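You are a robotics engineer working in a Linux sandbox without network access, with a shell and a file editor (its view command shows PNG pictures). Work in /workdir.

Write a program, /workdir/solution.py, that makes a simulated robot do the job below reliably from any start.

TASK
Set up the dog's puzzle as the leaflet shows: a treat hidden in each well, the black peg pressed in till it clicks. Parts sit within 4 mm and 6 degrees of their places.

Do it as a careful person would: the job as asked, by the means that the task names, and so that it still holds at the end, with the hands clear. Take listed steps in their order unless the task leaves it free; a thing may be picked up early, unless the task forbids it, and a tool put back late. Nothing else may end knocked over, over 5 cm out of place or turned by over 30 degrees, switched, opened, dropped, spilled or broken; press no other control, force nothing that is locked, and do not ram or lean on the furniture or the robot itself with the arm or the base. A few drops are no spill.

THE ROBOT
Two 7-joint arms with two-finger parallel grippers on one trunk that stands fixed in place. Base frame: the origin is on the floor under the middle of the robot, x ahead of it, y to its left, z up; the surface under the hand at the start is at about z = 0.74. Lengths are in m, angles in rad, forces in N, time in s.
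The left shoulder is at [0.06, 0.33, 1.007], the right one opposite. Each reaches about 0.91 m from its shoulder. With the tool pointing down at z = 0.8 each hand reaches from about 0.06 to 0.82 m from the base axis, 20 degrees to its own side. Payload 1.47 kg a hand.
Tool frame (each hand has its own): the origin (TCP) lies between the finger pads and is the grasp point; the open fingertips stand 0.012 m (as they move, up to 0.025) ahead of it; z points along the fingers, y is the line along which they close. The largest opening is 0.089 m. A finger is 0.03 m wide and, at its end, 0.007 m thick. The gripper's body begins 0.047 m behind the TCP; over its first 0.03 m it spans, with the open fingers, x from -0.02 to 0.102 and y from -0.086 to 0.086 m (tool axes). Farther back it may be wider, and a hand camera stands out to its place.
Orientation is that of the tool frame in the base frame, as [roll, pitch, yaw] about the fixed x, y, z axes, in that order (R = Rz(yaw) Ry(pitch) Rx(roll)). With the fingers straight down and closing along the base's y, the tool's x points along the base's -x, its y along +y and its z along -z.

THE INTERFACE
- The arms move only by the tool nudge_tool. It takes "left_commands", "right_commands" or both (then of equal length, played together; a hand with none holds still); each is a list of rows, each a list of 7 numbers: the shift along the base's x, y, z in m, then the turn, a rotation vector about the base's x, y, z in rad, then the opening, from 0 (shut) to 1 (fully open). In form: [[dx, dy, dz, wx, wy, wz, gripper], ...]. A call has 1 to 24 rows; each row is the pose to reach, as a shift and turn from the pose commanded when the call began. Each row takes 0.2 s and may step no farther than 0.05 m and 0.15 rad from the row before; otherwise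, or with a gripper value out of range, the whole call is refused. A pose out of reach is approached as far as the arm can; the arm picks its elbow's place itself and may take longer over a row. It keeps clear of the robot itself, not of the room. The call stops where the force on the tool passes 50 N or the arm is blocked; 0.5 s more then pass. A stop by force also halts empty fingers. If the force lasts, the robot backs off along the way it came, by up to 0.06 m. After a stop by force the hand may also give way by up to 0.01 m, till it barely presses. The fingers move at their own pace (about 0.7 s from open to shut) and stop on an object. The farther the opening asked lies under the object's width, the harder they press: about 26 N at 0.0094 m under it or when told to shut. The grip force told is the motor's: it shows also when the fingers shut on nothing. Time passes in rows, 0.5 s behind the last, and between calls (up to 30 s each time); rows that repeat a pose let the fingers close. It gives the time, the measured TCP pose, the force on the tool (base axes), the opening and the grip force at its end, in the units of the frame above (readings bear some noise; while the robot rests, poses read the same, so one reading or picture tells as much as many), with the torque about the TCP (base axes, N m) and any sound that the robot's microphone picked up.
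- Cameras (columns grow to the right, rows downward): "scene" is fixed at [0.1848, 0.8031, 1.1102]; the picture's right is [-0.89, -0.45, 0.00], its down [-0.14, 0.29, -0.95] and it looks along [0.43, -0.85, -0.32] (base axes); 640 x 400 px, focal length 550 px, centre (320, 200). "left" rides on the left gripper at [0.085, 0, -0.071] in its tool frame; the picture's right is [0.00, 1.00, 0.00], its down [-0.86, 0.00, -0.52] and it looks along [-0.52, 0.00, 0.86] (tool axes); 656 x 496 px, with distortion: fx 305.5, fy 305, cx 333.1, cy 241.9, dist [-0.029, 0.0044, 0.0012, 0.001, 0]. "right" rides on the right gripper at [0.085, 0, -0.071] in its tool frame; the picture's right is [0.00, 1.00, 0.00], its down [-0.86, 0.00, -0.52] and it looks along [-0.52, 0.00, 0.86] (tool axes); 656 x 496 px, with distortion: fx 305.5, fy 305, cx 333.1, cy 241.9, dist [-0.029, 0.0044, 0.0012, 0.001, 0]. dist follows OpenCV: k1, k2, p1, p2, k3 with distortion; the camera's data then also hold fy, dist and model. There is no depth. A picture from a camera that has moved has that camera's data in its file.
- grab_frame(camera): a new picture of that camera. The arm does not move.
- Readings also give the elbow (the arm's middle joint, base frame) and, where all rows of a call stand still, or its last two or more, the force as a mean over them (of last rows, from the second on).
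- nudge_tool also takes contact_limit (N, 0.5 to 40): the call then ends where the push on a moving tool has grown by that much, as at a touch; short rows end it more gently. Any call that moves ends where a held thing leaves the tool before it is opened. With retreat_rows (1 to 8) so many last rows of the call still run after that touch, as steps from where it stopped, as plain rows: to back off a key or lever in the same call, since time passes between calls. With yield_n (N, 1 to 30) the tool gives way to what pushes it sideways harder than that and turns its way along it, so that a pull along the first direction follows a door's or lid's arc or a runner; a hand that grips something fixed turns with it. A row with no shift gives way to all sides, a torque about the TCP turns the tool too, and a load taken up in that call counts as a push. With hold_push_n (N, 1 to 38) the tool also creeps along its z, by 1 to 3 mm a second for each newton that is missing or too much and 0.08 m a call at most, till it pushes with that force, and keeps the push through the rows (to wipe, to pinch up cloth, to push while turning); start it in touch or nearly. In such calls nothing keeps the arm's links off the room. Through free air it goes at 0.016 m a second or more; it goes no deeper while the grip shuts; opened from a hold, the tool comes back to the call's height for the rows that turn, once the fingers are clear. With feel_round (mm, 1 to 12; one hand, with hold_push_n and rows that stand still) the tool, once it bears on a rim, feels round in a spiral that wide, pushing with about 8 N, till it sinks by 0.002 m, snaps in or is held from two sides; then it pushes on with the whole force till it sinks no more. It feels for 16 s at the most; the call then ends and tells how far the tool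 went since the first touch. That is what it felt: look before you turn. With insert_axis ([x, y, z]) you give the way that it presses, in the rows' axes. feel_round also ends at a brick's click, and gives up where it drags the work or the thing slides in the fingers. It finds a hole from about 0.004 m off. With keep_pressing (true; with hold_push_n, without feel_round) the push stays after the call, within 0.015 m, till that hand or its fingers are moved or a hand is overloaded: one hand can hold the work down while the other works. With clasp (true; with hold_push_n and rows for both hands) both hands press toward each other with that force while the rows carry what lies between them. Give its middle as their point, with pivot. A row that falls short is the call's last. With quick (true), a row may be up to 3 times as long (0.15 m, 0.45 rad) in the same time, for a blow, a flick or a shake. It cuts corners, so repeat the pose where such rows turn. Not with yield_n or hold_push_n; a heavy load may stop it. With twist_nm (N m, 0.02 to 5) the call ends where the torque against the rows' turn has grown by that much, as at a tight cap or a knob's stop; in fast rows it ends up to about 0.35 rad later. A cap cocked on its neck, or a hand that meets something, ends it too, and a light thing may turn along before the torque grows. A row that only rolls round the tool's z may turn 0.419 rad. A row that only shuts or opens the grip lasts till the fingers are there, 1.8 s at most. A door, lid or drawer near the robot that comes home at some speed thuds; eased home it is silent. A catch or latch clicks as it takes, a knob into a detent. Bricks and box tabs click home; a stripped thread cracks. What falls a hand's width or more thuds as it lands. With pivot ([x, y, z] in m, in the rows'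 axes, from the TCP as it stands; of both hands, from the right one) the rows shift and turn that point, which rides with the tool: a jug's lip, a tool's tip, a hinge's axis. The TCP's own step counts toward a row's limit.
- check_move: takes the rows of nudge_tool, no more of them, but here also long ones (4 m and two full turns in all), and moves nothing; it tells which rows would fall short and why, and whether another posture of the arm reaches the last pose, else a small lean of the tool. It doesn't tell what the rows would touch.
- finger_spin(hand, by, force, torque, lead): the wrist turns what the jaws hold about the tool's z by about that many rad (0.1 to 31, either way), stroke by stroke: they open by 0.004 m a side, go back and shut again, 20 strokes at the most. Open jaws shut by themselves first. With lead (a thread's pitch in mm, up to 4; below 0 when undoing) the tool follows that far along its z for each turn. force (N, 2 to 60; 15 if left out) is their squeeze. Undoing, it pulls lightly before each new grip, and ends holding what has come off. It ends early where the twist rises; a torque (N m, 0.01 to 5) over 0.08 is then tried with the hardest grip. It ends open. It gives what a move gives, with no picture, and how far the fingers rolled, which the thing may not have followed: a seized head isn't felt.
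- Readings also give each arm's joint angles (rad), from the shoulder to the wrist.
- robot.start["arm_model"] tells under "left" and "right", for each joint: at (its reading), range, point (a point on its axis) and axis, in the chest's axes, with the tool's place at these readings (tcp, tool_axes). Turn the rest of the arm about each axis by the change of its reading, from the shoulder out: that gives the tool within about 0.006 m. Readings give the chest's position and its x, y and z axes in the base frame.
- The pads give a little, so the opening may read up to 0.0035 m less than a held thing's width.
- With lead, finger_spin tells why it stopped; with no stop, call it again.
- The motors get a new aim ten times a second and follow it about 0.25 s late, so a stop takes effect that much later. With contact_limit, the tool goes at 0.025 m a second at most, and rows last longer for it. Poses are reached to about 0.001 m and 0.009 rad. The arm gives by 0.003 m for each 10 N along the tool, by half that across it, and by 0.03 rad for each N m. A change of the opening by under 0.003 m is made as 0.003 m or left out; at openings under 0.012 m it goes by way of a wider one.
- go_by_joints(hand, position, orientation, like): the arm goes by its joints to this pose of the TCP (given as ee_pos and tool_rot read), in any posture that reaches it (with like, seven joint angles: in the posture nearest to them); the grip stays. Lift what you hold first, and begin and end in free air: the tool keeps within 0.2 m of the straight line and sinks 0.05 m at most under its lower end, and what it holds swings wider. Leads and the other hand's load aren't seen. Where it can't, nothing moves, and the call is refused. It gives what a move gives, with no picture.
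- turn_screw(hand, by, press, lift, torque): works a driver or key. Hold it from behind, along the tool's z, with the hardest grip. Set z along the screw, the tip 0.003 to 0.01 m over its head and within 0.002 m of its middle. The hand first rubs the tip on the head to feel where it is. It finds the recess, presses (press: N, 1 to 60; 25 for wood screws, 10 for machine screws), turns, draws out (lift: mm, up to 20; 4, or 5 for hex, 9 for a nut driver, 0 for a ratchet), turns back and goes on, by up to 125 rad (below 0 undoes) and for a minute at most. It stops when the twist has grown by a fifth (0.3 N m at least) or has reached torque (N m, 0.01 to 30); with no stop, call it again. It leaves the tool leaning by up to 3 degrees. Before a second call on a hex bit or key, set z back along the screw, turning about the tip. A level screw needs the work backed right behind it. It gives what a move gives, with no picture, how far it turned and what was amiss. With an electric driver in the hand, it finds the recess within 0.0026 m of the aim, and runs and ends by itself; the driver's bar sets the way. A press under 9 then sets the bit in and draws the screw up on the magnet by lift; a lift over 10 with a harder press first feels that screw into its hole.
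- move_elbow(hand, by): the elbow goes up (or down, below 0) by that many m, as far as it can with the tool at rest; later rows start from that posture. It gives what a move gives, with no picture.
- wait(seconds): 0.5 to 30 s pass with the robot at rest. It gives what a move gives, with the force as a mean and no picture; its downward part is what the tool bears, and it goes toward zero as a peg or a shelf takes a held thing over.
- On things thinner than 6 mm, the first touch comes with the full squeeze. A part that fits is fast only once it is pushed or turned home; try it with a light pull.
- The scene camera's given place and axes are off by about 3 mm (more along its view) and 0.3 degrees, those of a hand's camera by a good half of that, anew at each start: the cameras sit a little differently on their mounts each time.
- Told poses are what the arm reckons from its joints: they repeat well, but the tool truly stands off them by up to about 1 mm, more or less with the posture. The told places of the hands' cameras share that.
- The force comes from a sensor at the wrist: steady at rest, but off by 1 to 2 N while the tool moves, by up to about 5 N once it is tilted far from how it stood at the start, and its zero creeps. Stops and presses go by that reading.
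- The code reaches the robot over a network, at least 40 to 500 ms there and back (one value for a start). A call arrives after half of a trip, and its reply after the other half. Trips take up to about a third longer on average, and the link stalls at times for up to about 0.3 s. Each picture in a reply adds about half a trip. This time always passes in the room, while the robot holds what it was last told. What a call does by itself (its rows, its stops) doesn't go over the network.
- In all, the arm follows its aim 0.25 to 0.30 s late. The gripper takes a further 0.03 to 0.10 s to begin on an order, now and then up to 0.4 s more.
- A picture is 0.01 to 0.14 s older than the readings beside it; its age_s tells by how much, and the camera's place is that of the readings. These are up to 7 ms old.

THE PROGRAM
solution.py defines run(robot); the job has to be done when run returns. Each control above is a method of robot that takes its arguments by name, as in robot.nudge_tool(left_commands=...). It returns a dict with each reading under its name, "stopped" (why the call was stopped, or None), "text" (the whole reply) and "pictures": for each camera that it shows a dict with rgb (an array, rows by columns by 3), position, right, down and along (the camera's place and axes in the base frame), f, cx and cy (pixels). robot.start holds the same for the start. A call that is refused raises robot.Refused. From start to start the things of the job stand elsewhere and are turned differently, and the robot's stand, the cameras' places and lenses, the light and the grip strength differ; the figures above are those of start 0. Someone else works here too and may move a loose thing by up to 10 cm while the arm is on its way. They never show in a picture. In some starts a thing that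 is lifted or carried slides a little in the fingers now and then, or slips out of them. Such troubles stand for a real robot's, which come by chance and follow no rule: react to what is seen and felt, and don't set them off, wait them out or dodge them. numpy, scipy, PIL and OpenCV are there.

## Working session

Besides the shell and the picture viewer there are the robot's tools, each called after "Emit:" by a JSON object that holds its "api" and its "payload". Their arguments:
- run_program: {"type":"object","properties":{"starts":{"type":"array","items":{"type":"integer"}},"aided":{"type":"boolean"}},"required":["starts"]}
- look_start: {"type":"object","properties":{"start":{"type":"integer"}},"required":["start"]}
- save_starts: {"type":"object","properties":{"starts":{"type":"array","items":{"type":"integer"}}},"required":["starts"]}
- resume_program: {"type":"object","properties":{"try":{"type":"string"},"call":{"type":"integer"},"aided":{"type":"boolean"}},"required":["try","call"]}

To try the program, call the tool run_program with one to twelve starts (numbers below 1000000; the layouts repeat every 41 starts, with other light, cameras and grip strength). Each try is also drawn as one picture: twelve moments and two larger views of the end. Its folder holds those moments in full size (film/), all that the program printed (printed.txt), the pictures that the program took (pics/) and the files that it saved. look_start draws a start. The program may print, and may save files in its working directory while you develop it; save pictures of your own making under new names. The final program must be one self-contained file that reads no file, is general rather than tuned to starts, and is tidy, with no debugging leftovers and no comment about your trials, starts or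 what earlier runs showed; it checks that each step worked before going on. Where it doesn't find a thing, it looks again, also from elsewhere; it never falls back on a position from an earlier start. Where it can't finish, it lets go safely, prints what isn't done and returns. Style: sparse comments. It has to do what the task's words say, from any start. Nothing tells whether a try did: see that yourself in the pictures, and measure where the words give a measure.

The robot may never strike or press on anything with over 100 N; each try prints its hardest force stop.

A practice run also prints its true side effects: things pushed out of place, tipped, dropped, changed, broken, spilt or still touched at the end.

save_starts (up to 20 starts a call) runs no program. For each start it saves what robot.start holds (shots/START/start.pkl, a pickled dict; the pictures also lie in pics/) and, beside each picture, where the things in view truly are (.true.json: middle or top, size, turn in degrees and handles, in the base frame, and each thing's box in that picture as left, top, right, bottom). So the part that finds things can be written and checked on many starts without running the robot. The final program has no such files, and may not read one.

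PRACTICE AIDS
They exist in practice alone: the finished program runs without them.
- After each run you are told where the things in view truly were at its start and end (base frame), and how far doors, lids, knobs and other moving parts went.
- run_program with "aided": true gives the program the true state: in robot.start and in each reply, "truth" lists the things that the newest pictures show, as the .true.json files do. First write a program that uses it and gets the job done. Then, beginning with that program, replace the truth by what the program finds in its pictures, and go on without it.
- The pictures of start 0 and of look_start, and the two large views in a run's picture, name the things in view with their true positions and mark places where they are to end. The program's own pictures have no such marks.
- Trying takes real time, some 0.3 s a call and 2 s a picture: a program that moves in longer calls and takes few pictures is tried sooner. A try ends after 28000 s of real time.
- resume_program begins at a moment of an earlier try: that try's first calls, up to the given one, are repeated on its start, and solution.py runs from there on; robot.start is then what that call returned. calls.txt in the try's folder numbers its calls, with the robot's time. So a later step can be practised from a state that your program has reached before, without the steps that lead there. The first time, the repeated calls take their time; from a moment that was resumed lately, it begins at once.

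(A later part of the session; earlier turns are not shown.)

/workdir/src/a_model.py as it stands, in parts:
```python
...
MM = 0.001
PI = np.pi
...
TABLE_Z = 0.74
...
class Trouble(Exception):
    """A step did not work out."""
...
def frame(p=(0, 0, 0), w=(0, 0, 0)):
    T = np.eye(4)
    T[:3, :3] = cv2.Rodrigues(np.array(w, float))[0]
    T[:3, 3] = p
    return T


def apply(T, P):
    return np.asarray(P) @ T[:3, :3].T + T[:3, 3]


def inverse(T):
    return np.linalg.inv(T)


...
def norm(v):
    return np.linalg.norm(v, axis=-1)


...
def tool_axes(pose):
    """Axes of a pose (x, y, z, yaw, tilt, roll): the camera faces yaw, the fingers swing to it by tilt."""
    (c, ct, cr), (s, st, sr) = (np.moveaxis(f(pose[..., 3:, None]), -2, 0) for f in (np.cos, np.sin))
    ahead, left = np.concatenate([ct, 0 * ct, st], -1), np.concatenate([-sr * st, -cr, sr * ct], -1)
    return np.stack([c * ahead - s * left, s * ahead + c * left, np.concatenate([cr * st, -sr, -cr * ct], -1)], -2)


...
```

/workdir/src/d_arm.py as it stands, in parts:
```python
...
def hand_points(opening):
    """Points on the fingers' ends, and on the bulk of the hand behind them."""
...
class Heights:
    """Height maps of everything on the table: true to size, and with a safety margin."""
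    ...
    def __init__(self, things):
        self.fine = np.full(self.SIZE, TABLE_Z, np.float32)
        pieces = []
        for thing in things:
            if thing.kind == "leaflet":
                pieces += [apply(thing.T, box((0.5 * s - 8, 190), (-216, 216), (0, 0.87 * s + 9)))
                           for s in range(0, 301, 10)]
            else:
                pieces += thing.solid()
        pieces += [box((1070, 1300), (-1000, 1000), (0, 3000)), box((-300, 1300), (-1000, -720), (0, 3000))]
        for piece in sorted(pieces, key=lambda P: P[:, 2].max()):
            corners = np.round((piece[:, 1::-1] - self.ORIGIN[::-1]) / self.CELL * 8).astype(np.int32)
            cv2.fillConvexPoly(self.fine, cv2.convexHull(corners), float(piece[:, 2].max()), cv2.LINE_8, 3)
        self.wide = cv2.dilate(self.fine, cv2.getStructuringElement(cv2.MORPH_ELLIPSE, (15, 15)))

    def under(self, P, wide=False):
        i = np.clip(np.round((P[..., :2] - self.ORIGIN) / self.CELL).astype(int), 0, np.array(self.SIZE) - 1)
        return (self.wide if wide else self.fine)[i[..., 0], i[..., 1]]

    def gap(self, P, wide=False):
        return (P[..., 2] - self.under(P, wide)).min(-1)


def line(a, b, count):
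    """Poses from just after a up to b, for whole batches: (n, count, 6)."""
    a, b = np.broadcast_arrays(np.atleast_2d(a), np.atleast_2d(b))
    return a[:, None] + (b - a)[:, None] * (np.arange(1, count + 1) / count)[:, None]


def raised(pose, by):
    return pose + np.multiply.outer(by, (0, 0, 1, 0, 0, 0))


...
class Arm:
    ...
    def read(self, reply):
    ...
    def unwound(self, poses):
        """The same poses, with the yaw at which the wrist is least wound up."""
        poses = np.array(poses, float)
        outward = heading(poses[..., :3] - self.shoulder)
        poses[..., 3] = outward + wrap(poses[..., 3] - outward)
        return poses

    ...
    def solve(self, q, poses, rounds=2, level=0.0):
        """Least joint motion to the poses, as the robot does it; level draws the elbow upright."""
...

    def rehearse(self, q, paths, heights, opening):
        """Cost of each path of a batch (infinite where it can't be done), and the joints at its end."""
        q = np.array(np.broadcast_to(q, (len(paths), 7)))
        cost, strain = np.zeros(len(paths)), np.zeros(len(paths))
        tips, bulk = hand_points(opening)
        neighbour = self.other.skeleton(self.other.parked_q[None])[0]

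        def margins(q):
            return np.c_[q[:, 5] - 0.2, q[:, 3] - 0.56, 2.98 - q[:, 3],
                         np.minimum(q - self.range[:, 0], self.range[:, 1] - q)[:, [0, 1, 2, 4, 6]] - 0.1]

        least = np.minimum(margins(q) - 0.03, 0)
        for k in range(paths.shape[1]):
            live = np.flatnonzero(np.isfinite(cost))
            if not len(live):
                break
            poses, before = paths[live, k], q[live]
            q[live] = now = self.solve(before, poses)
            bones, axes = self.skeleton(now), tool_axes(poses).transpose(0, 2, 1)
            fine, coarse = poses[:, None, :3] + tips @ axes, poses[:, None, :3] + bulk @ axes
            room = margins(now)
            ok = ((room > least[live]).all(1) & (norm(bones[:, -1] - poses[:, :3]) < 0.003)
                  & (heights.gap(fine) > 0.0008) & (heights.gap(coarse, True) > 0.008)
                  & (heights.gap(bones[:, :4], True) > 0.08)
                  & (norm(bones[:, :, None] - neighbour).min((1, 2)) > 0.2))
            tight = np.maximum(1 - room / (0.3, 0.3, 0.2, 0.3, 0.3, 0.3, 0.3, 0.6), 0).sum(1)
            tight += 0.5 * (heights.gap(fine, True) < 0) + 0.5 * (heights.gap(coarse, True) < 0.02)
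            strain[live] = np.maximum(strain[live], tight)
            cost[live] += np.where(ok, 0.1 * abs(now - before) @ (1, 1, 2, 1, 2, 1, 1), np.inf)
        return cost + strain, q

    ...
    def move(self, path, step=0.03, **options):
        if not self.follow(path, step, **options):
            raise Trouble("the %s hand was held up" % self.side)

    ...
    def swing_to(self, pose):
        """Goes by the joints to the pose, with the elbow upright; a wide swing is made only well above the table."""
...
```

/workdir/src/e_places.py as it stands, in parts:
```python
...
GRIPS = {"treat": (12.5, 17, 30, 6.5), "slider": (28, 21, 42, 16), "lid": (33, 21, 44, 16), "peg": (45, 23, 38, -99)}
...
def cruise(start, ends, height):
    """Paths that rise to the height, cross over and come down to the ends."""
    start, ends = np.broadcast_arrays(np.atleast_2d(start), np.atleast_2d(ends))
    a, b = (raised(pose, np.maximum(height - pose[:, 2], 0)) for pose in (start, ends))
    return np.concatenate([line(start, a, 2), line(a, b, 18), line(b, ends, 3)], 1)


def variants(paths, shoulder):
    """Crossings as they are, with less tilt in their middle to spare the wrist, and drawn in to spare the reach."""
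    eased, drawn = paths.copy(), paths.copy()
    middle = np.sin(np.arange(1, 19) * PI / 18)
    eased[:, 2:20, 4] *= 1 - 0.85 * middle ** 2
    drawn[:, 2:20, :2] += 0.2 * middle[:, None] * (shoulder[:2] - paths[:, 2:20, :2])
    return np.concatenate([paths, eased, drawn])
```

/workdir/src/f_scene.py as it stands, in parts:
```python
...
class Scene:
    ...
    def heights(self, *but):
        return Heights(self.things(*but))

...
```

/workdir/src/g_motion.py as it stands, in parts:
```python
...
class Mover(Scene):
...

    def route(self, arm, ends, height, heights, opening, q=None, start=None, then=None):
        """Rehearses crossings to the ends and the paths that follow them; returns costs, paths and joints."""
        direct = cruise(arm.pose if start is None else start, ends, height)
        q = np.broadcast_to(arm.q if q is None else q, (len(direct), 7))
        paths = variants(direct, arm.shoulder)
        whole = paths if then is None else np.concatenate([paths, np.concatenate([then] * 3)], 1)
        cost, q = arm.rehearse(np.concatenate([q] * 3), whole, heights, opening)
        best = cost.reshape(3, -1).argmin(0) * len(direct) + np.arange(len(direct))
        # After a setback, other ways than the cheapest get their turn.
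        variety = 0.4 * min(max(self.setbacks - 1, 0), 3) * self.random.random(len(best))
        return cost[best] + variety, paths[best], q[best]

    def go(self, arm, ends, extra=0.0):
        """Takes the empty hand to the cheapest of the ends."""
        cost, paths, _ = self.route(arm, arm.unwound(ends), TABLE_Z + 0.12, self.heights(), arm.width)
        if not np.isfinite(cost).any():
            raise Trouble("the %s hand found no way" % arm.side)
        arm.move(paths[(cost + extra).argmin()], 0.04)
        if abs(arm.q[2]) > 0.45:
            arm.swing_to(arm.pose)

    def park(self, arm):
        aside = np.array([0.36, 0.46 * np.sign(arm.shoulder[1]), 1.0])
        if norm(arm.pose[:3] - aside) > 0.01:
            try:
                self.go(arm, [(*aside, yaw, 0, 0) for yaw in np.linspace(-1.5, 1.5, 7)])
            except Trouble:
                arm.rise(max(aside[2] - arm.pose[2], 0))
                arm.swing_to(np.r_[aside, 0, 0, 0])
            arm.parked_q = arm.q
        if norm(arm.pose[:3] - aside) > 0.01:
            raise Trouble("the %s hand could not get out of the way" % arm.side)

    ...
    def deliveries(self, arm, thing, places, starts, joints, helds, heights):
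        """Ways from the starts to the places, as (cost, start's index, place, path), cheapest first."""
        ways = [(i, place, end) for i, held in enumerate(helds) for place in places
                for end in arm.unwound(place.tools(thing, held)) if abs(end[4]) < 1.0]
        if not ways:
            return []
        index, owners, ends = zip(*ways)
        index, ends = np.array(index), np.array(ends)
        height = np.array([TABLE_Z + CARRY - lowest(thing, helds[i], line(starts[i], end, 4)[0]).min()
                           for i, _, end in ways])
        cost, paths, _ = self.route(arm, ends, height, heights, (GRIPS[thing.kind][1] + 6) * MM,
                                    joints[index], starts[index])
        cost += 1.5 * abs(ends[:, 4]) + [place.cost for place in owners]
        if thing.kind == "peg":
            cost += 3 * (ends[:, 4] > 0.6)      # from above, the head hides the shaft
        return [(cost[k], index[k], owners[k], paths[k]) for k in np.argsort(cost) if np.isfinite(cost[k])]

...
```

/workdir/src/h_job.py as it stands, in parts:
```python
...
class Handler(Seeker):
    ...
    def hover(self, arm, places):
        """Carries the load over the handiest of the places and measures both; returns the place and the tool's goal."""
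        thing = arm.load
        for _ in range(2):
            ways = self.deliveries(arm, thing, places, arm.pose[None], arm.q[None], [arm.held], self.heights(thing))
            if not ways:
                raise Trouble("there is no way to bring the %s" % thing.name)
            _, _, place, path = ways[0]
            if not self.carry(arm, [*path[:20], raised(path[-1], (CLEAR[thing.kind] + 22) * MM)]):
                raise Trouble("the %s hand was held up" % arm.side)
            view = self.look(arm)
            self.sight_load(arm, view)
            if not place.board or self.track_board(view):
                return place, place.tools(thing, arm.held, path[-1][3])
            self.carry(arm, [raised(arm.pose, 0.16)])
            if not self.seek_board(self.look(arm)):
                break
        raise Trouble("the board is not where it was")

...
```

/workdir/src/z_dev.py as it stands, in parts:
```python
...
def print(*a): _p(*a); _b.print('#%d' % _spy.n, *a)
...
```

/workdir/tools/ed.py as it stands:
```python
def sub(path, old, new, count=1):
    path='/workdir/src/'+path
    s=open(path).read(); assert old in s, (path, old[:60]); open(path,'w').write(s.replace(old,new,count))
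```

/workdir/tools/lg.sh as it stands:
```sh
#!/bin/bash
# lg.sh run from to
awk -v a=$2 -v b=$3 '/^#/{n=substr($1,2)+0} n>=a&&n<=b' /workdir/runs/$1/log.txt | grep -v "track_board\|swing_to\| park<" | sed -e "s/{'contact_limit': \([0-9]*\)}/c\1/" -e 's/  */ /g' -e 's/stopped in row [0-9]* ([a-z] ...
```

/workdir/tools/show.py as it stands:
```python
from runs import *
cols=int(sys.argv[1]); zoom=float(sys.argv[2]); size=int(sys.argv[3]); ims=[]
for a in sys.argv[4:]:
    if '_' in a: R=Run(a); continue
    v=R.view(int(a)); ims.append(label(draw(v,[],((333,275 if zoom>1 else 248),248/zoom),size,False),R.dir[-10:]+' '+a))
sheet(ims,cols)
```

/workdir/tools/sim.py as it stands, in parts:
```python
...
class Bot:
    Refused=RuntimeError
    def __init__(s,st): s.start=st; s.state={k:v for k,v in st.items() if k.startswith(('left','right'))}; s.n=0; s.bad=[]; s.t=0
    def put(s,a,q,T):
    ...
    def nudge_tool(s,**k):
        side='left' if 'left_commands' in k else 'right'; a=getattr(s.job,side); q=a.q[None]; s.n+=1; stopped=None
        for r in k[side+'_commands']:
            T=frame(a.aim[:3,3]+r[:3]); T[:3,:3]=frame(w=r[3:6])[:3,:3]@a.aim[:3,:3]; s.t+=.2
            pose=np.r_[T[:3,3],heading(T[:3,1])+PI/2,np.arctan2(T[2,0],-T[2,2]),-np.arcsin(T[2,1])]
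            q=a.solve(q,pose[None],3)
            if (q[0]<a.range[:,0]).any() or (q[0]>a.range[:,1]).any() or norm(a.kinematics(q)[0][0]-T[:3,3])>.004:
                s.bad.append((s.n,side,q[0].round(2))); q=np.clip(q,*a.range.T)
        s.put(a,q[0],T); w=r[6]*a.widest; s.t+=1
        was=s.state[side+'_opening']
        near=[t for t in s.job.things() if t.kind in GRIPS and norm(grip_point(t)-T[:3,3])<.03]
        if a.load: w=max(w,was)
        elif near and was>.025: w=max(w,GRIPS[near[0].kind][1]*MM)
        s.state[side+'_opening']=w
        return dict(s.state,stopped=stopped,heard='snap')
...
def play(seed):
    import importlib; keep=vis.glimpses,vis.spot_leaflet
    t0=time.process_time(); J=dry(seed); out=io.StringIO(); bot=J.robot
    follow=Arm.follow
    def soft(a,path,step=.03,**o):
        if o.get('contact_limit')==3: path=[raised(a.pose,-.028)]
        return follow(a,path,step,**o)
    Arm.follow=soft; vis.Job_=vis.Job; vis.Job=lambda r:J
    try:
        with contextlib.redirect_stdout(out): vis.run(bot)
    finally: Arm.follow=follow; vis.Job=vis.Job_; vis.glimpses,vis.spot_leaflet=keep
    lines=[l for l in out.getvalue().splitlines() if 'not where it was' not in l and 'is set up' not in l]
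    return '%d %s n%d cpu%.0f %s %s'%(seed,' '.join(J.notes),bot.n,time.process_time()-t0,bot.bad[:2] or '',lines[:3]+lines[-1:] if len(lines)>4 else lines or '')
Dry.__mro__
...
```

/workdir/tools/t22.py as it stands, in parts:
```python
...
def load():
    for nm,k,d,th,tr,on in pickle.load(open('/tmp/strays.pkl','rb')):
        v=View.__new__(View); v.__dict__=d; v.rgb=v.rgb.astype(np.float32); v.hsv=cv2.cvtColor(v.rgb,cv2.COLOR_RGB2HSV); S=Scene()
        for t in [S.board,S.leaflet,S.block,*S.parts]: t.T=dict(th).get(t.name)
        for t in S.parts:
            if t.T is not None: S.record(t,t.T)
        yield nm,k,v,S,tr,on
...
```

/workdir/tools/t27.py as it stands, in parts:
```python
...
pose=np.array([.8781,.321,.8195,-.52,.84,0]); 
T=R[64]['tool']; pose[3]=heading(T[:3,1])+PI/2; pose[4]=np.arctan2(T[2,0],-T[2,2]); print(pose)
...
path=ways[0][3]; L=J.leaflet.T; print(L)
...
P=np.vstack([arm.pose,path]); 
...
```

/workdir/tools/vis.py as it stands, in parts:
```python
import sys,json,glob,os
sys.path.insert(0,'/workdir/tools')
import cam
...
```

```bash
cd /workdir && grep -h " leaflet \[" runs/01[3-9]_*/log.txt | sed -e 's/.*yaw \(.*\) lean.*err \[\(.*\)\] yaw \(.*\) tilt.*/\1 \2 \3/' | python -c "
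import sys,numpy as np
a=np.array([l.split() for l in sys.stdin],float); a[:,0]-=a[:,4]+90; print(len(a),a.mean(0).round(1),a.std(0).round(1),a.min(0),a.max(0))"
cat > /tmp/e3.py <<'EOF'
import sys; sys.path.insert(0,'/workdir/tools')
from ed import sub
sub('d_arm.py','''        pieces = []
        for thing in things:
            if thing.kind == "leaflet":
''','''        pieces, self.to_leaflet = [], frame((-9, 0, 0))
        for thing in things:
            if thing.kind == "leaflet":
                self.to_leaflet = inverse(thing.T)
''')
sub('d_arm.py','''        return (P[..., 2] - self.under(P, wide)).min(-1)
''','''        return (P[..., 2] - self.under(P, wide)).min(-1)

    def berth(self, P):
        """How far the points keep from the leaflet, which a light touch would topple."""
        x, y, z = np.moveaxis(apply(self.to_leaflet, P), -1, 0)
        return norm(np.maximum(np.stack([0.5 * z - 0.87 * x, abs(y) - 0.21, z - 0.261], -1), 0)).min(-1)
''')
sub('d_arm.py','''    def rehearse(self, q, paths, heights, opening):
        """Cost of each path of a batch (infinite where it can't be done), and the joints at its end."""
''','''    def rehearse(self, q, paths, heights, opening, loads):
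        """Cost of each path (infinite where it can't be done) and its last joints; loads are points on the tool."""
''')
sub('d_arm.py','''            fine, coarse = poses[:, None, :3] + tips @ axes, poses[:, None, :3] + bulk @ axes
            room = margins(now)
            ok = ((room > least[live]).all(1) & (norm(bones[:, -1] - poses[:, :3]) < 0.003)
                  & (heights.gap(fine) > 0.0008) & (heights.gap(coarse, True) > 0.008)
                  & (heights.gap(bones[:, :4], True) > 0.08)
                  & (norm(bones[:, :, None] - neighbour).min((1, 2)) > 0.2))
''','''            fine, coarse, load = (poses[:, None, :3] + points @ axes for points in (tips, bulk, loads[live]))
            room = margins(now)
            ok = ((room > least[live]).all(1) & (norm(bones[:, -1] - poses[:, :3]) < 0.003)
                  & (heights.gap(fine) > 0.0008) & (heights.gap(coarse, True) > 0.008)
                  & (heights.gap(bones[:, :4], True) > 0.08) & (heights.berth(bones[:, :6]) > 0.075)
                  & (norm(bones[:, :, None] - neighbour).min((1, 2)) > 0.2))
            if k in CROSSING:
                berth = heights.berth(np.concatenate([fine, coarse, load], 1))
                ok &= (berth > 0.018) & (heights.gap(load, True) > 0.005)
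                cost[live] += 0.6 * np.maximum(1 - berth / 0.05, 0)
''')
sub('d_arm.py','''def raised(pose, by):''','''CROSSING = range(2, 20)     # a path's poses between its rise and its descent


def raised(pose, by):''')
sub('e_places.py','''np.concatenate([line(start, a, 2), line(a, b, 18), line(b, ends, 3)], 1)''','''np.concatenate([line(start, a, CROSSING.start), line(a, b, len(CROSSING)), line(b, ends, 3)], 1)''')
sub('e_places.py','''    middle = np.sin(np.arange(1, 19) * PI / 18)
    eased[:, 2:20, 4] *= 1 - 0.85 * middle ** 2
    drawn[:, 2:20, :2] += 0.2 * middle[:, None] * (shoulder[:2] - paths[:, 2:20, :2])
''','''    middle = np.sin(np.linspace(0, PI, len(CROSSING) + 1)[1:])
    eased[:, CROSSING, 4] *= 1 - 0.85 * middle ** 2
    drawn[:, CROSSING, :2] += 0.2 * middle[:, None] * (shoulder[:2] - paths[:, CROSSING, :2])
''')
sub('g_motion.py','''q=None, start=None, then=None):''','''q=None, start=None, then=None, loads=None):''')
sub('g_motion.py','''        cost, q = arm.rehearse(np.concatenate([q] * 3), whole, heights, opening)
''','''        loads = np.zeros((len(direct), 1, 3)) if loads is None else loads
        cost, q = arm.rehearse(np.concatenate([q] * 3), whole, heights, opening, np.concatenate([loads] * 3))
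''')
sub('g_motion.py','''        cost, paths, _ = self.route(arm, ends, height, heights, (GRIPS[thing.kind][1] + 6) * MM,
                                    joints[index], starts[index])
''','''        loads = np.array([apply(held, thing.points[::5]) for held in helds])
        cost, paths, _ = self.route(arm, ends, height, heights, (GRIPS[thing.kind][1] + 6) * MM,
                                    joints[index], starts[index], loads=loads[index])
''')
sub('h_job.py','[*path[:20], raised','[*path[:CROSSING.stop], raised')
EOF
python /tmp/e3.py; cd tools; python t27.py | head -24
```

```text
[ 0.88  0.32  0.82 -0.53  0.84  0.  ]
[-0.06  1.1   0.05  1.05  1.    0.45 -1.39]
[]Traceback (most recent call last):
  File "<string>", line 3, in <module>
    a=np.array([l.split() for l in sys.stdin],float); a[:,0]-=a[:,4]+90; print(len(a),a.mean(0).round(1),a.std(0).round(1),a.min(0),a.max(0))
ValueError: setting an array element with a sequence. The requested array has an inhomogeneous shape after 1 dimensions. The detected shape was (45,) + inhomogeneous part.
Traceback (most recent call last):
  File "/workdir/tools/t27.py", line 14, in <module>
    path=ways[0][3]; L=J.leaflet.T; print(L)
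         ~~~~^^^
IndexError: list index out of range
```

```bash
cd /workdir && grep -h " leaflet \[" runs/01[3-9]_*/log.txt | sed -e 's/.*yaw \(.*\) lean.*err \[\(.*\)\] yaw \(.*\) tilt.*/\1 \2 \3/' | python -c "
import sys,numpy as np
L=[l.split() for l in sys.stdin]; print([l for l in L if len(l)!=5])
a=np.array([l for l in L if len(l)==5],float); a[:,0]-=a[:,4]+90; print(len(a),a.mean(0).round(1),a.std(0).round(1),a.min(0),a.max(0))"
cat > /tmp/e4.py <<'EOF'
import sys; sys.path.insert(0,'/workdir/tools')
from ed import sub
s=open('/workdir/src/e_places.py').read()
i=s.index('def variants')
s=s[:i]+'''def variants(paths, shoulder):
    """Crossings as they are, with less tilt in their middle to spare the wrist, and drawn in towards the shoulder."""
    eased, drawn = paths.copy(), paths.copy()
    phase = np.linspace(0, PI, len(CROSSING) + 1)[1:]
    eased[:, CROSSING, 4] *= 1 - 0.85 * np.sin(phase) ** 2
    a, b = (paths[:, k - 1, None, :2] for k in (CROSSING.start, CROSSING.stop))
    along = a + (b - a) * np.sin(phase[:, None] / 2) ** 2
    drawn[:, CROSSING, :2] = along + 0.2 * np.sin(phase[:, None]) * (shoulder[:2] - along)
    return np.concatenate([paths, eased, drawn])
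'''
open('/workdir/src/e_places.py','w').write(s)
EOF
python /tmp/e4.py; cd tools; python t27.py | head -24
```

```text
[['0.00', 'leaflet', '[', '923.43', '-158.91', '870.5', ']', 'yaw', '-1.6', 'lean', '0.0'], ['0.00', 'leaflet', '[904.96', '-88.71', '870.5', ']', 'yaw', '1.4', 'lean', '0.0'], ['0.00', 'leaflet', '[899.4', '-55.71', '870.5', ']', 'yaw', '2.2', 'lean', '0.0'], ['0.00', 'leaflet', '[917.02', '-66.3', '870.5', ']', 'yaw', '3.1', 'lean', '0.0'], ['0.00', 'leaflet', '[922.06', '-49.63', '870.5', ']', 'yaw', '1.5', 'lean', '0.0'], ['0.00', 'leaflet', '[', '923.2', '-158.79', '870.5', ']', 'yaw', '-1.7', 'lean', '0.0'], ['0.00', 'leaflet', '[919.42', '50.44', '870.5', ']', 'yaw', '-0.4', 'lean', '0.0'], ['0.00', 'leaflet', '[899.96', '-55.13', '870.5', ']', 'yaw', '2.2', 'lean', '0.0'], ['0.00', 'leaflet', '[917.25', '5.38', '870.5', ']', 'yaw', '-3.6', 'lean', '0.0'], ['0.00', 'leaflet', '[', '922.77', '-158.49', '870.5', ']', 'yaw', '-1.8', 'lean', '0.0'], ['0.00', 'leaflet', '[905.15', '-88.63', '870.5', ']', 'yaw', '1.5', 'lean', '0.0'], ['0.00', 'leaflet', '[916.07', '-49.19', '870.5', ']', 'yaw', '2.3', 'lean', '0.0'], ['0.00', 'leaflet', '[884.36', '38.24', '870.5', ']', 'yaw', '1.8', 'lean', '0.0'], ['0.00', 'leaflet', '[920.62', '50.16', '870.5', ']', 'yaw', '-0.3', 'lean', '0.0'], ['0.00', 'leaflet', '[900.84', '-53.4', '870.5', ']', 'yaw', '2.2', 'lean', '0.0'], ['0.00', 'leaflet', '[915.72', '6.03', '870.5', ']', 'yaw', '-3.3', 'lean', '0.0']]
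29 [ -0.1 -19.4  -0.9  -2.5 -88.4] [0.6 1.8 2.1 0.  3.5] [ -1.2  -21.88  -4.63  -2.5  -92.  ] [  2.1  -13.31   2.71  -2.5  -80.  ]
[ 0.88  0.32  0.82 -0.53  0.84  0.  ]
[-0.06  1.1   0.05  1.05  1.    0.45 -1.39]
[(np.float64(3.25), np.float64(-2.09)), (np.float64(3.26), np.float64(-1.75)), (np.float64(3.31), np.float64(-2.44)), (np.float64(4.15), np.float64(-1.4))]
[[ 1.    0.03  0.    0.8 ]
 [-0.03  1.    0.    0.05]
 [ 0.    0.    1.    0.74]
 [ 0.    0.    0.    1.  ]]
[878.1  321.   832.3   -0.53   0.84  -0.  ] ['lid 30 [-14.  24.  49.]', 'tips 33 [10. 24. 18.]', 'bulk 41 [ 15.  28. -18.]']
[878.1  321.   845.09  -0.53   0.84  -0.  ] ['lid 30 [-14.  24.  49.]', 'tips 33 [10. 24. 18.]', 'bulk 43 [ 15.  28. -18.]']
[878.1  321.   857.89  -0.53   0.84  -0.  ] ['lid 30 [-14.  24.  49.]', 'tips 33 [10. 24. 18.]', 'bulk 46 [ 15.  28. -18.]']
[878.1  321.   870.68  -0.53   0.84  -0.  ] ['lid 30 [-14.  24.  49.]', 'tips 33 [10. 24. 18.]', 'bulk 49 [ 15.  28. -18.]']
[862.54 319.67 870.68  -0.57   0.84   0.  ] ['lid 28 [-12.  22.  52.]', 'tips 32 [10. 24. 18.]', 'bulk 57 [ 15.  28. -18.]']
[846.99 318.34 870.68  -0.61   0.84   0.  ] ['lid 25 [-12.  22.  52.]', 'tips 33 [15. 18. 25.]', 'bulk 68 [ 15.  28. -18.]']
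[829.4  314.27 870.68  -0.66   0.84   0.  ] ['lid 22 [-9. 19. 55.]', 'tips 38 [15. 18. 25.]', 'bulk 80 [ 15.  28. -18.]']
[811.8  310.2  870.68  -0.7    0.84   0.  ] ['lid 23 [-5.  7. 60.]', 'tips 49 [15. 10. 25.]', 'bulk 93 [ 15.  28. -18.]']
[792.96 303.8  870.68  -0.74   0.84   0.  ] ['lid 30 [-4. -2. 61.]', 'tips 58 [ 15. -10.  25.]', 'bulk 99 [ 15. -28. -18.]']
[774.11 297.4  870.68  -0.79   0.84   0.  ] ['lid 41 [-5. -6. 60.]', 'tips 67 [ 15. -18.  25.]', 'bulk 106 [ 15. -28. -18.]']
[754.77 289.07 870.68  -0.83   0.84   0.  ] ['lid 55 [ -7. -15.  57.]', 'tips 79 [ 15. -18.  25.]', 'bulk 115 [ 15. -28. -18.]']
[735.43 280.73 870.68  -0.87   0.84   0.  ] ['lid 70 [ -9. -18.  55.]', 'tips 94 [ 15. -18.  25.]', 'bulk 126 [ 15. -28. -18.]']
[716.28 270.82 870.68  -0.92   0.84   0.  ] ['lid 87 [-11. -21.  53.]', 'tips 110 [ 10. -18.  25.]', 'bulk 138 [ 15. -28. -18.]']
[697.14 260.91 870.68  -0.96   0.84   0.  ] ['lid 104 [-11. -21.  53.]', 'tips 126 [-15. -18.  25.]', 'bulk 151 [  7. -52. -33.]']
[678.76 249.73 870.68  -1.     0.84   0.  ] ['lid 120 [-11. -21.  53.]', 'tips 142 [-15. -18.  25.]', 'bulk 161 [  7. -52. -33.]']
[660.38 238.55 870.68  -1.05   0.84   0.  ] ['lid 136 [-11. -21.  53.]', 'tips 157 [-10. -24.  18.]', 'bulk 173 [  7. -52. -33.]']
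[643.24 226.33 870.68  -1.09   0.84   0.  ] ['lid 151 [-14. -23.  50.]', 'tips 172 [-10. -24.  18.]', 'bulk 184 [ -7. -52. -33.]']
```

```bash
cd /workdir && cat > /tmp/e5.py <<'EOF'
import sys; sys.path.insert(0,'/workdir/tools')
from ed import sub
sub('d_arm.py','''                ok &= (berth > 0.018) & (heights.gap(load, True) > 0.005)
                cost[live] += 0.6 * np.maximum(1 - berth / 0.05, 0)
''','''                ok &= (berth > 0.008) & (heights.gap(load) > 0.005)
                cost[live] += (0.014 / np.maximum(berth, 0.008)) ** 3
''')
sub('g_motion.py','''        cost, paths, _ = self.route(arm, arm.unwound(ends), TABLE_Z + 0.12, self.heights(), arm.width)
''','''        heights = self.heights()
        cost, paths, _ = self.route(arm, arm.unwound(ends), TABLE_Z + 0.12, heights, arm.width)
''')
sub('g_motion.py','''        if abs(arm.q[2]) > 0.45:
''','''        if abs(arm.q[2]) > 0.45 and heights.berth(apply(arm.tool, np.vstack(hand_points(arm.width)))) > 0.08:
''')
s=open('/workdir/tools/sim.py').read()
s=s.replace("""            q=a.solve(q,pose[None],3)
""","""            q=a.solve(q,pose[None],3)
            if s.H is None: s.H=Heights([s.job.leaflet])
            P=np.vstack([*hand_points(s.state[side+'_opening'])]+([apply(a.held,a.load.points)] if a.load else []))
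            b=float(s.H.berth(apply(T,P))); flat=norm(T[:2,3]-s.last[:2])>.008; s.last=T[:3,3]
            s.berth[flat]=min(s.berth[flat],(round(b*1000),a.load.kind if a.load else ''))
""").replace("s.n=0; s.bad=[]; s.t=0","s.n=0; s.bad=[]; s.t=0; s.H=None; s.last=np.zeros(3); s.berth={False:(999,''),True:(999,'')}").replace("'%d %s n%d cpu%.0f %s %s'%(seed,' '.join(J.notes),bot.n,","'%d %s B%s n%d cpu%.0f %s %s'%(seed,' '.join(J.notes),list(bot.berth.values()),bot.n,")
open('/workdir/tools/sim.py','w').write(s)
EOF
python /tmp/e5.py; cd tools; python t27.py | sed -n '3p;12,17p'; timeout 570 python sim.py "range(20)"
```

```text
[(np.float64(2.97), np.float64(-1.75)), (np.float64(2.97), np.float64(-2.09)), (np.float64(3.06), np.float64(-2.44)), (np.float64(3.85), np.float64(-1.4))]
[862.52 319.67 870.68  -0.56   0.84   0.  ] ['lid 28 [-12.  22.  52.]', 'tips 32 [10. 24. 18.]', 'bulk 57 [ 15.  28. -18.]']
[846.95 318.35 870.68  -0.59   0.84   0.  ] ['lid 26 [-12.  22.  52.]', 'tips 33 [15. 18. 25.]', 'bulk 67 [ 15.  28. -18.]']
[829.3  314.3  870.68  -0.63   0.84   0.  ] ['lid 22 [-9. 19. 55.]', 'tips 38 [15. 18. 25.]', 'bulk 79 [ 15.  28. -18.]']
[811.65 310.26 870.68  -0.66   0.84   0.  ] ['lid 24 [-6. 11. 59.]', 'tips 49 [15. 10. 25.]', 'bulk 92 [ 15.  28. -18.]']
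[792.72 303.89 870.68  -0.69   0.84   0.  ] ['lid 30 [-4.  3. 61.]', 'tips 59 [ 15. -10.  25.]', 'bulk 101 [ 15. -28. -18.]']
[773.79 297.52 870.68  -0.73   0.84   0.  ] ['lid 41 [-5. -6. 60.]', 'tips 68 [ 15. -18.  25.]', 'bulk 108 [ 15. -28. -18.]']
0 tL1.9 tL1.3 tL0.8 tL1.6 tL1.4 sR0.8 sR0.8 sR0.7 sR1.4 pR6.6 pR4.5 pR4.0 tL1.5 tL0.8 tL0.6 lL0.8 lL0.5 lL0.9 lL4.1 lL4.6 B[(10, ''), (10, '')] n221 cpu59  
1 tL1.9 tL1.5 tL1.8 tL1.4 sR0.7 sR0.7 sR2.3 pR5.2 tL1.0 tL1.2 tL0.7 tL0.4 lL0.9 lL0.9 lL1.5 B[(76, ''), (105, 'slider')] n194 cpu35  
2 tL1.7 tL1.3 tL1.5 tL1.3 tL1.7 sR0.9 sR0.6 sR2.1 sR0.9 pR4.0 pR4.1 tL1.1 tL0.5 tL0.9 tL0.4 tL0.9 lL0.6 lL0.8 lL0.5 lL0.8 B[(75, ''), (81, '')] n215 cpu41  
3 tL1.9 tL1.3 tL1.1 tL0.8 tL1.4 sR0.5 sR1.4 sR1.4 sR0.7 pXX pR6.1 pR4.5 pR4.3 tL0.9 tL0.9 tL0.3 tL0.8 lL0.6 lL1.8 lL0.8 B[(37, ''), (48, '')] n218 cpu50  
4 tL1.9 tL1.3 tL1.4 sR1.0 sR0.7 sR1.3 sR0.9 pXX pR6.2 pR4.1 pR4.3 tL1.3 tL0.7 tL0.7 lL1.3 lL0.9 lL5.4 B[(63, 'slider'), (82, '')] n211 cpu53  
5 tL1.8 tL1.2 tL1.6 sR3.2 sR3.2 sR0.7 sR0.5 sR0.6 pR4.2 tL1.1 tL0.5 tL1.0 tL0.5 tL0.9 lL1.0 lL1.1 lL0.7 lL0.6 B[(31, ''), (60, '')] n212 cpu45  
6 tL2.6 tL1.5 tL1.7 sR0.7 sR0.6 sR0.6 pXX pR6.5 pR4.9 tL2.8 tL1.2 tL1.0 tL0.5 tL0.3 lL0.5 lL1.8 lL1.7 lL2.7 B[(56, ''), (70, '')] n213 cpu63  
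7 tL1.9 tL1.0 tL1.4 sR0.7 sR0.8 sR1.4 sR0.7 pR7.5 pR5.6 pR7.3 pR5.4 pR4.6 tL0.9 tL0.9 tL0.9 lL0.7 lL0.7 lL0.5 lL2.8 lL3.1 B[(21, ''), (23, '')] n224 cpu61  
8 tL2.0 tL1.2 tL1.7 sR1.0 sR0.8 sR0.8 pXX pL6.2 pR4.0 tL1.4 tL0.9 tL0.8 tL0.7 tL0.3 lL0.5 lL0.4 lL0.6 lL0.5 lL1.0 lL1.2 B[(39, ''), (64, '')] n222 cpu61  
9 tL1.7 tL1.3 tL1.2 tL1.5 sR0.6 sR1.2 sR1.2 pXX pR5.6 pR4.6 tL1.1 tL0.6 tL0.9 tL0.9 lL0.8 lL0.6 lL0.6 lL0.5 lL1.2 B[(47, 'slider'), (67, '')] n217 cpu42  
10 tL2.5 tL1.1 tL0.8 tL1.6 sR0.6 sR0.5 sR2.3 sR1.0 sR1.3 pR4.7 tL1.9 tL0.7 tL0.7 lL0.8 lL1.7 lL2.1 B[(60, ''), (79, 'lid')] n206 cpu38  
11 tL1.9 tL1.4 tL1.8 tL1.3 sR2.4 sR2.0 sR0.7 sR0.5 sR0.6 pR5.5 pR5.8 tL1.0 tL0.5 tL0.9 tL0.8 lL1.0 lL1.3 lL1.4 B[(38, ''), (59, '')] n210 cpu32  
12 tL2.0 tL1.3 tL1.6 tL1.6 tL1.3 sR0.9 sR0.5 sR1.0 sR0.6 sR0.5 pR4.7 tL1.2 tL0.5 tL1.0 tL1.0 lL1.3 lL1.8 lL0.6 lL1.7 lL1.3 B[(85, ''), (97, '')] n221 cpu37  
13 tL2.2 tL1.1 tL1.6 sR0.7 sR0.7 sR1.5 sR1.6 sR2.1 pXX pR5.3 pR4.1 pR4.6 tL1.5 tL0.8 tL0.7 tL0.3 lL1.2 lL0.9 lL0.6 lL0.7 B[(24, ''), (47, '')] n224 cpu47  
14 tL2.7 tL1.7 tL1.5 sR0.5 sR0.7 sR2.0 pXX pR6.2 pR4.5 tL1.9 tL0.7 tL0.8 lL3.8 lL3.8 lL1.6 lL0.4 B[(24, ''), (25, '')] n207 cpu44  
15 tL1.7 tL1.1 tL1.5 sR1.9 sR1.7 sR1.8 sR1.6 sR1.8 pR6.0 pR5.2 pR4.4 tL0.9 tL0.8 tL1.3 lL1.6 lL0.9 lL0.7 B[(87, 'slider'), (71, 'lid')] n214 cpu61  
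16 tL2.0 tL1.6 tL1.3 tL0.8 sR1.2 sR2.2 sR0.9 sR0.5 pR4.2 tL0.9 tL0.9 tL0.4 tL0.7 lL2.0 lL1.9 lL2.1 lL0.5 lL0.4 B[(54, 'lid'), (73, '')] n210 cpu42  
17 tL1.9 tL1.6 tL1.3 tL1.4 sR0.9 sR2.0 sR1.7 sR4.1 pR5.6 tL0.9 tL1.0 tL0.7 tL0.4 lL0.7 lL0.5 lL1.0 lL0.4 lL0.3 B[(39, ''), (38, '')] n213 cpu42  
18 tL2.0 tL1.5 tL1.7 tL1.3 sR1.4 sR1.4 sR2.4 sR1.2 pR8.5 pR5.3 pR4.7 tL1.0 tL1.1 tL0.4 tL1.2 lL1.4 lL0.6 lL5.1 B[(24, ''), (27, 'lid')] n210 cpu56  
19 tL1.8 tL1.7 tL1.4 tL0.9 sR1.4 sR1.6 sR1.4 sR1.5 pR5.1 tL1.0 tL1.5 tL0.6 lL1.2 lL5.3 lL0.9 B[(50, ''), (27, 'lid')] n199 cpu37  
```

```bash
cd /workdir && cat > /tmp/e6.py <<'EOF'
import sys; sys.path.insert(0,'/workdir/tools')
from ed import sub
sub('d_arm.py','''            if k in CROSSING:
                berth = heights.berth(np.concatenate([fine, coarse, load], 1))
                ok &= (berth > 0.008) & (heights.gap(load) > 0.005)
                cost[live] += (0.014 / np.maximum(berth, 0.008)) ** 3
''','''            berth = heights.berth(np.concatenate([fine, coarse, load], 1))
            cost[live] += (1 if k in CROSSING else 0.2) * (0.014 / np.maximum(berth, 0.008)) ** 3
            if k in CROSSING:
                ok &= (berth > 0.008) & (heights.gap(load) > 0.005)
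''')
s=open('/workdir/src/g_motion.py').read()
i=s.index('        heights = self.heights()\n        cost, paths, _ = self.route(arm, arm.unwound'); j=s.index('    def park')
s=s[:i]+'''        ends, heights = arm.unwound(ends), self.heights()
        cost, paths, _ = self.route(arm, ends, TABLE_Z + 0.12, heights, arm.width)
        if not np.isfinite(cost).any():
            raise Trouble("the %s hand found no way" % arm.side)
        berth = heights.berth(ends[:, None, :3] + np.vstack(hand_points(arm.width)) @ tool_axes(ends).swapaxes(1, 2))
        best = (cost + extra + 10 * (berth < 0.03)).argmin()
        arm.move(paths[best], 0.04)
        if abs(arm.q[2]) > 0.45 and berth[best] > 0.08:
            arm.swing_to(arm.pose)

'''+s[j:]
open('/workdir/src/g_motion.py','w').write(s)
EOF
python /tmp/e6.py; cd tools; timeout 570 python sim.py "[0,7,13,14,18,19]+list(range(60,72))"
```

```text
0 tL1.9 tL1.3 tL0.8 tL1.6 tL1.4 sR0.8 sR0.8 sR0.7 sR1.4 pR6.6 pR4.5 pR4.0 tL1.5 tL0.8 tL0.6 lL0.8 lL0.5 lL0.9 lL4.6 lL6.3 lL6.6 lR0.7 B[(10, ''), (10, '')] n233 cpu78  
7 tL1.9 tL1.0 tL1.4 sR0.7 sR0.8 sR1.4 sR0.7 pR7.5 pR5.6 pR7.3 pR5.4 pR4.6 tL0.9 tL0.9 tL0.9 lL0.7 lL0.7 lL0.5 lL3.1 lL3.4 B[(21, ''), (23, '')] n224 cpu79  
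13 tL2.2 tL1.1 tL1.6 sR0.7 sR0.7 sR1.7 sR1.8 sR2.1 pXX pR5.3 pR4.1 pR4.6 tL1.5 tL0.9 tL0.7 tL0.3 lL1.2 lL0.9 lL0.6 lL0.7 B[(24, ''), (47, '')] n224 cpu62  
14 tL2.7 tL1.7 tL1.5 sR0.5 sR0.7 sR2.0 pXX pR6.2 pR4.5 tL1.9 tL0.7 tL0.8 lL3.8 lL3.9 lL1.2 lL0.4 B[(38, ''), (37, 'lid')] n207 cpu55  
18 tL2.0 tL1.5 tL1.7 tL1.3 sR1.4 sR1.4 sR2.4 sR1.2 pR8.5 pR5.3 pR4.7 tL1.0 tL1.1 tL0.4 tL1.2 lL1.4 lL0.6 lL5.5 B[(24, ''), (27, 'lid')] n210 cpu53  
19 tL1.8 tL1.7 tL1.4 tL0.9 sR1.4 sR1.6 sR1.4 sR1.5 pR5.1 tL1.0 tL1.5 tL0.6 lL1.2 lL5.3 lL0.9 B[(50, ''), (27, 'lid')] n199 cpu32  
60 tL2.5 tL2.1 tL2.0 tL1.7 tL2.4 sR0.8 sR0.8 sR3.0 pXX pR6.3 pXX pR6.1 pR4.6 tL0.9 tL0.5 tL1.2 tL0.5 tL0.7 tL0.4 lL0.7 lL0.5 lL0.7 lL1.1 lL0.8 B[(27, ''), (78, '')] n228 cpu54  
61 tL2.0 tL1.9 tL2.4 tL1.5 sR0.7 sR2.9 sR2.7 sR0.7 pXX pR6.2 pR4.9 tL1.0 tL1.2 tL0.7 tL0.7 lL0.6 lL0.9 lL0.7 lL4.4 B[(59, ''), (85, '')] n217 cpu44  
62 tL2.0 tL1.4 tL1.8 tL2.3 tL1.5 sR0.9 sR0.6 sR1.0 sR0.8 pR5.7 tL1.5 tL0.9 tL0.7 lL0.7 lL2.0 lL1.0 B[(59, ''), (65, '')] n200 cpu23  
63 tL1.7 tL1.9 tL1.6 tL1.5 sR0.9 sR0.5 sR0.6 sR3.0 sR3.0 pR3.7 tL1.9 tL1.4 tL1.0 tL1.7 tL1.2 lL0.8 lL0.6 lL5.3 B[(35, ''), (49, '')] n207 cpu27  
64 tL2.1 tL1.9 tL1.5 tL3.5 sR0.8 sR0.6 sR1.9 sR1.8 pXX pR5.3 pR4.9 tL0.7 tL0.8 tL0.4 tL0.7 lL4.0 lL1.3 lL1.6 B[(29, ''), (40, 'lid')] n209 cpu33  
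65 tL1.9 tL1.4 tL1.4 tL1.7 sR0.6 sR0.4 sR1.1 sR0.8 sR1.9 pR8.1 pR5.1 pR5.9 tL1.0 tL1.2 tL0.4 tL0.9 tL0.5 lL1.1 lL1.1 lL0.7 lL0.6 B[(31, ''), (54, '')] n221 cpu41  
66 tL1.8 tL2.0 tL1.4 tL2.7 tL2.5 sR0.9 sR0.6 sR1.5 sR1.3 sR0.8 pR4.0 tL0.8 tL0.9 tL0.7 lL0.7 lL0.5 lL0.7 lL1.2 B[(40, ''), (61, '')] n213 cpu28  
67 tL1.8 tL1.4 tL1.7 tL1.4 sR1.6 sR1.6 sR0.8 sR0.6 sR0.6 pR5.1 tL0.9 tL1.3 tL2.5 tL1.6 lL4.3 lL4.2 lL1.4 lL1.4 lL0.6 B[(89, ''), (46, 'lid')] n218 cpu29 [(6, 'right', array([-1.55,  0.28,  1.93,  2.35, -0.39,  0.73,  0.28]))] 
68 tL1.8 tL1.3 tL1.8 tL1.4 sR0.8 sR2.8 sR1.4 pXX pR4.9 pR4.6 tL0.8 tL0.9 tL0.4 tL0.7 tL0.3 lL0.8 lL0.4 lL2.4 lL1.9 B[(36, 'lid'), (67, '')] n211 cpu36  
69 tL2.4 tL1.4 tL0.9 tL1.6 sR0.8 sR0.9 sR0.5 sR0.8 pXX pR5.2 pR4.5 tL1.5 tL0.7 tL1.0 tL0.4 lL0.9 lL0.7 lL1.8 lL2.1 lL1.6 B[(51, 'lid'), (86, '')] n223 cpu40  
70 tL1.7 tL1.3 tL1.1 tL1.6 sR0.6 sR1.0 sR0.9 pXX pR4.3 pXX pR4.8 pR4.4 tL0.7 tL0.3 tL0.8 tL0.3 tL0.8 lL0.6 lL0.9 lL0.6 B[(128, ''), (136, '')] n213 cpu50  
71 tL1.8 tL1.2 tL0.9 tL1.8 sR0.9 sR0.6 sR0.9 sR1.1 sR0.8 pR4.5 pR4.7 tL0.9 tL0.5 tL0.8 tL0.4 tL0.7 tL0.3 lL0.9 lL1.2 lL4.5 B[(83, ''), (69, 'lid')] n214 cpu28  
```

```bash
cd /workdir && tools/lg.sh 019_start55 146 172 200 | grep -v "view_of\|LOOK"; echo; tools/lg.sh 019_start60 222 256 200 | grep -v "view_of"; python tools/show.py 3 2 480 019_start55 37 38 39 019_start60 56 57 58
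```

```text
#146 t309 r grip<take [ 826.1 -435.5 784.4] F [-0.2, 0.4, 0.3] op 20.8/28 
#147 t312 r bring<slide c8 [ 826.4 -435.6 814.1] F [0.0, 0.3, -0.1] op 20.8/28 
#150 t317 r hover<set_down [ 748.3 -380.3 866. ] F [0.2, 0.7, 0.4] op 0.0/16 {'stopped': 'DEV DROP purple slider'} [-0.45 0.71 0.42 1.49 -0.05 0.71 -0.69]
#151 t319 r grip<hover [ 748.3 -380.4 866. ] F [0.3, 0.6, 0.4] op 0.0/16 
Trying again: the purple slider slipped out of the fingers
 examine True [0.87] purple slider [ 698.27 -490.5 755.88] yaw 29.3 lean 120.4 | err [ 0.27 -0.5 -0.12] yaw -151.0 tilt 120
 plan None purple slider cost inf None
 stages [0.74 0.74 0.74 0.74 0.74 0.74 0.74 0.74 0.74 0.74 0.74 0.74]
 plan None purple slider cost inf None
Trying again: there is no way to bring the purple slider
 examine True [0.86] purple slider [ 698.28 -490.58 755.91] yaw 28.9 lean 120.4 | err [ 0.28 -0.58 -0.09] yaw -151.0 tilt 120
 plan None purple slider cost inf None
 stages [0.88 0.88 0.88 0.88 0.88 0.88 0.88 0.88 0.88 0.88 0.88 0.88]
 plan None purple slider cost inf None
Trying again: there is no way to bring the purple slider

#222 t440 l bring<cover c8 [525.6 205.2 815.4] F [-0.2, -0.2, -0.2] op 20.5/28 
#225 t445 l hover<set_down [602.5 37.8 866.3] F [-0.5, 0.2, 0.2] op 0.0/21 {'stopped': 'DEV DROP blue lid'} [ 0.62 0.54 -0.1 1.63 -0.14 0.91 1.26]
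#226 t446 l grip<hover [602.5 37.8 866.3] F [-0.5, -0.1, 0.1] op 0.0/22 
Trying again: the blue lid slipped out of the fingers
 lid_shows False None
 examine True [0.90] blue lid [578.53 87.63 804.64] yaw 0.6 lean 0.0 | err [ 0.53 0.63 -0.36] yaw -110.0 tilt 0
 plan left blue lid cost 1.10 [0.58 0.09 0.83 0. 0.18 0. ]
#235 t466 l take<bring [579.3 87.2 881.7] F [-0.5, 0.1, -0.1] op 44.1/0 
#236 LOOK 52 left take<bring
 sight True [0.97] blue lid [577.72 87.93 804. ] yaw -2.9 lean 0.0 | err [-0.28 0.93 -1. ] yaw -110.0 tilt 0
#237 t468 l take<bring [579. 87.9 852.1] F [-0.4, 0.3, 0.4] op 44.1/0 
#238 t470 l take<bring c4 [579.2 88.5 830.6] F [-0.1, 0.2, 0.3] op 44.1/0 
#239 t471 l grip<take [579. 88.4 831.6] F [0.2, 0.2, 1.9] op 20.9/28 
#240 t473 l bring<cover c8 [578.6 88.5 861.4] F [-0.3, -0.2, -0.4] op 20.9/28 
#243 t478 l hover<set_down [638.5 -42.5 867.2] F [-0.2, 0.0, -0.1] op 0.0/17 {'stopped': 'DEV DROP blue lid'} [ 0.58 0.74 0.04 1.3 -0.16 0.95 0.69]
#244 t479 l grip<hover [638.5 -42.5 867.1] F [-0.2, 0.1, -0.1] op 0.0/17 
Trying again: the blue lid slipped out of the fingers
 lid_shows False None
 examine True [0.79] blue lid [591.47 -36.07 791.38] yaw -112.9 lean 120.5 | err [ 0.47 -0.07 1.38] yaw 41.0 tilt 122
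 plan None blue lid cost inf None
 stages [0.78 0.78 0.78 0.78 0.78 0.78 0.78 0.78 0.78 0.78 0.78 0.78]
 plan None blue lid cost inf None
Trying again: there is no way to bring the blue lid
 lid_shows False None
```

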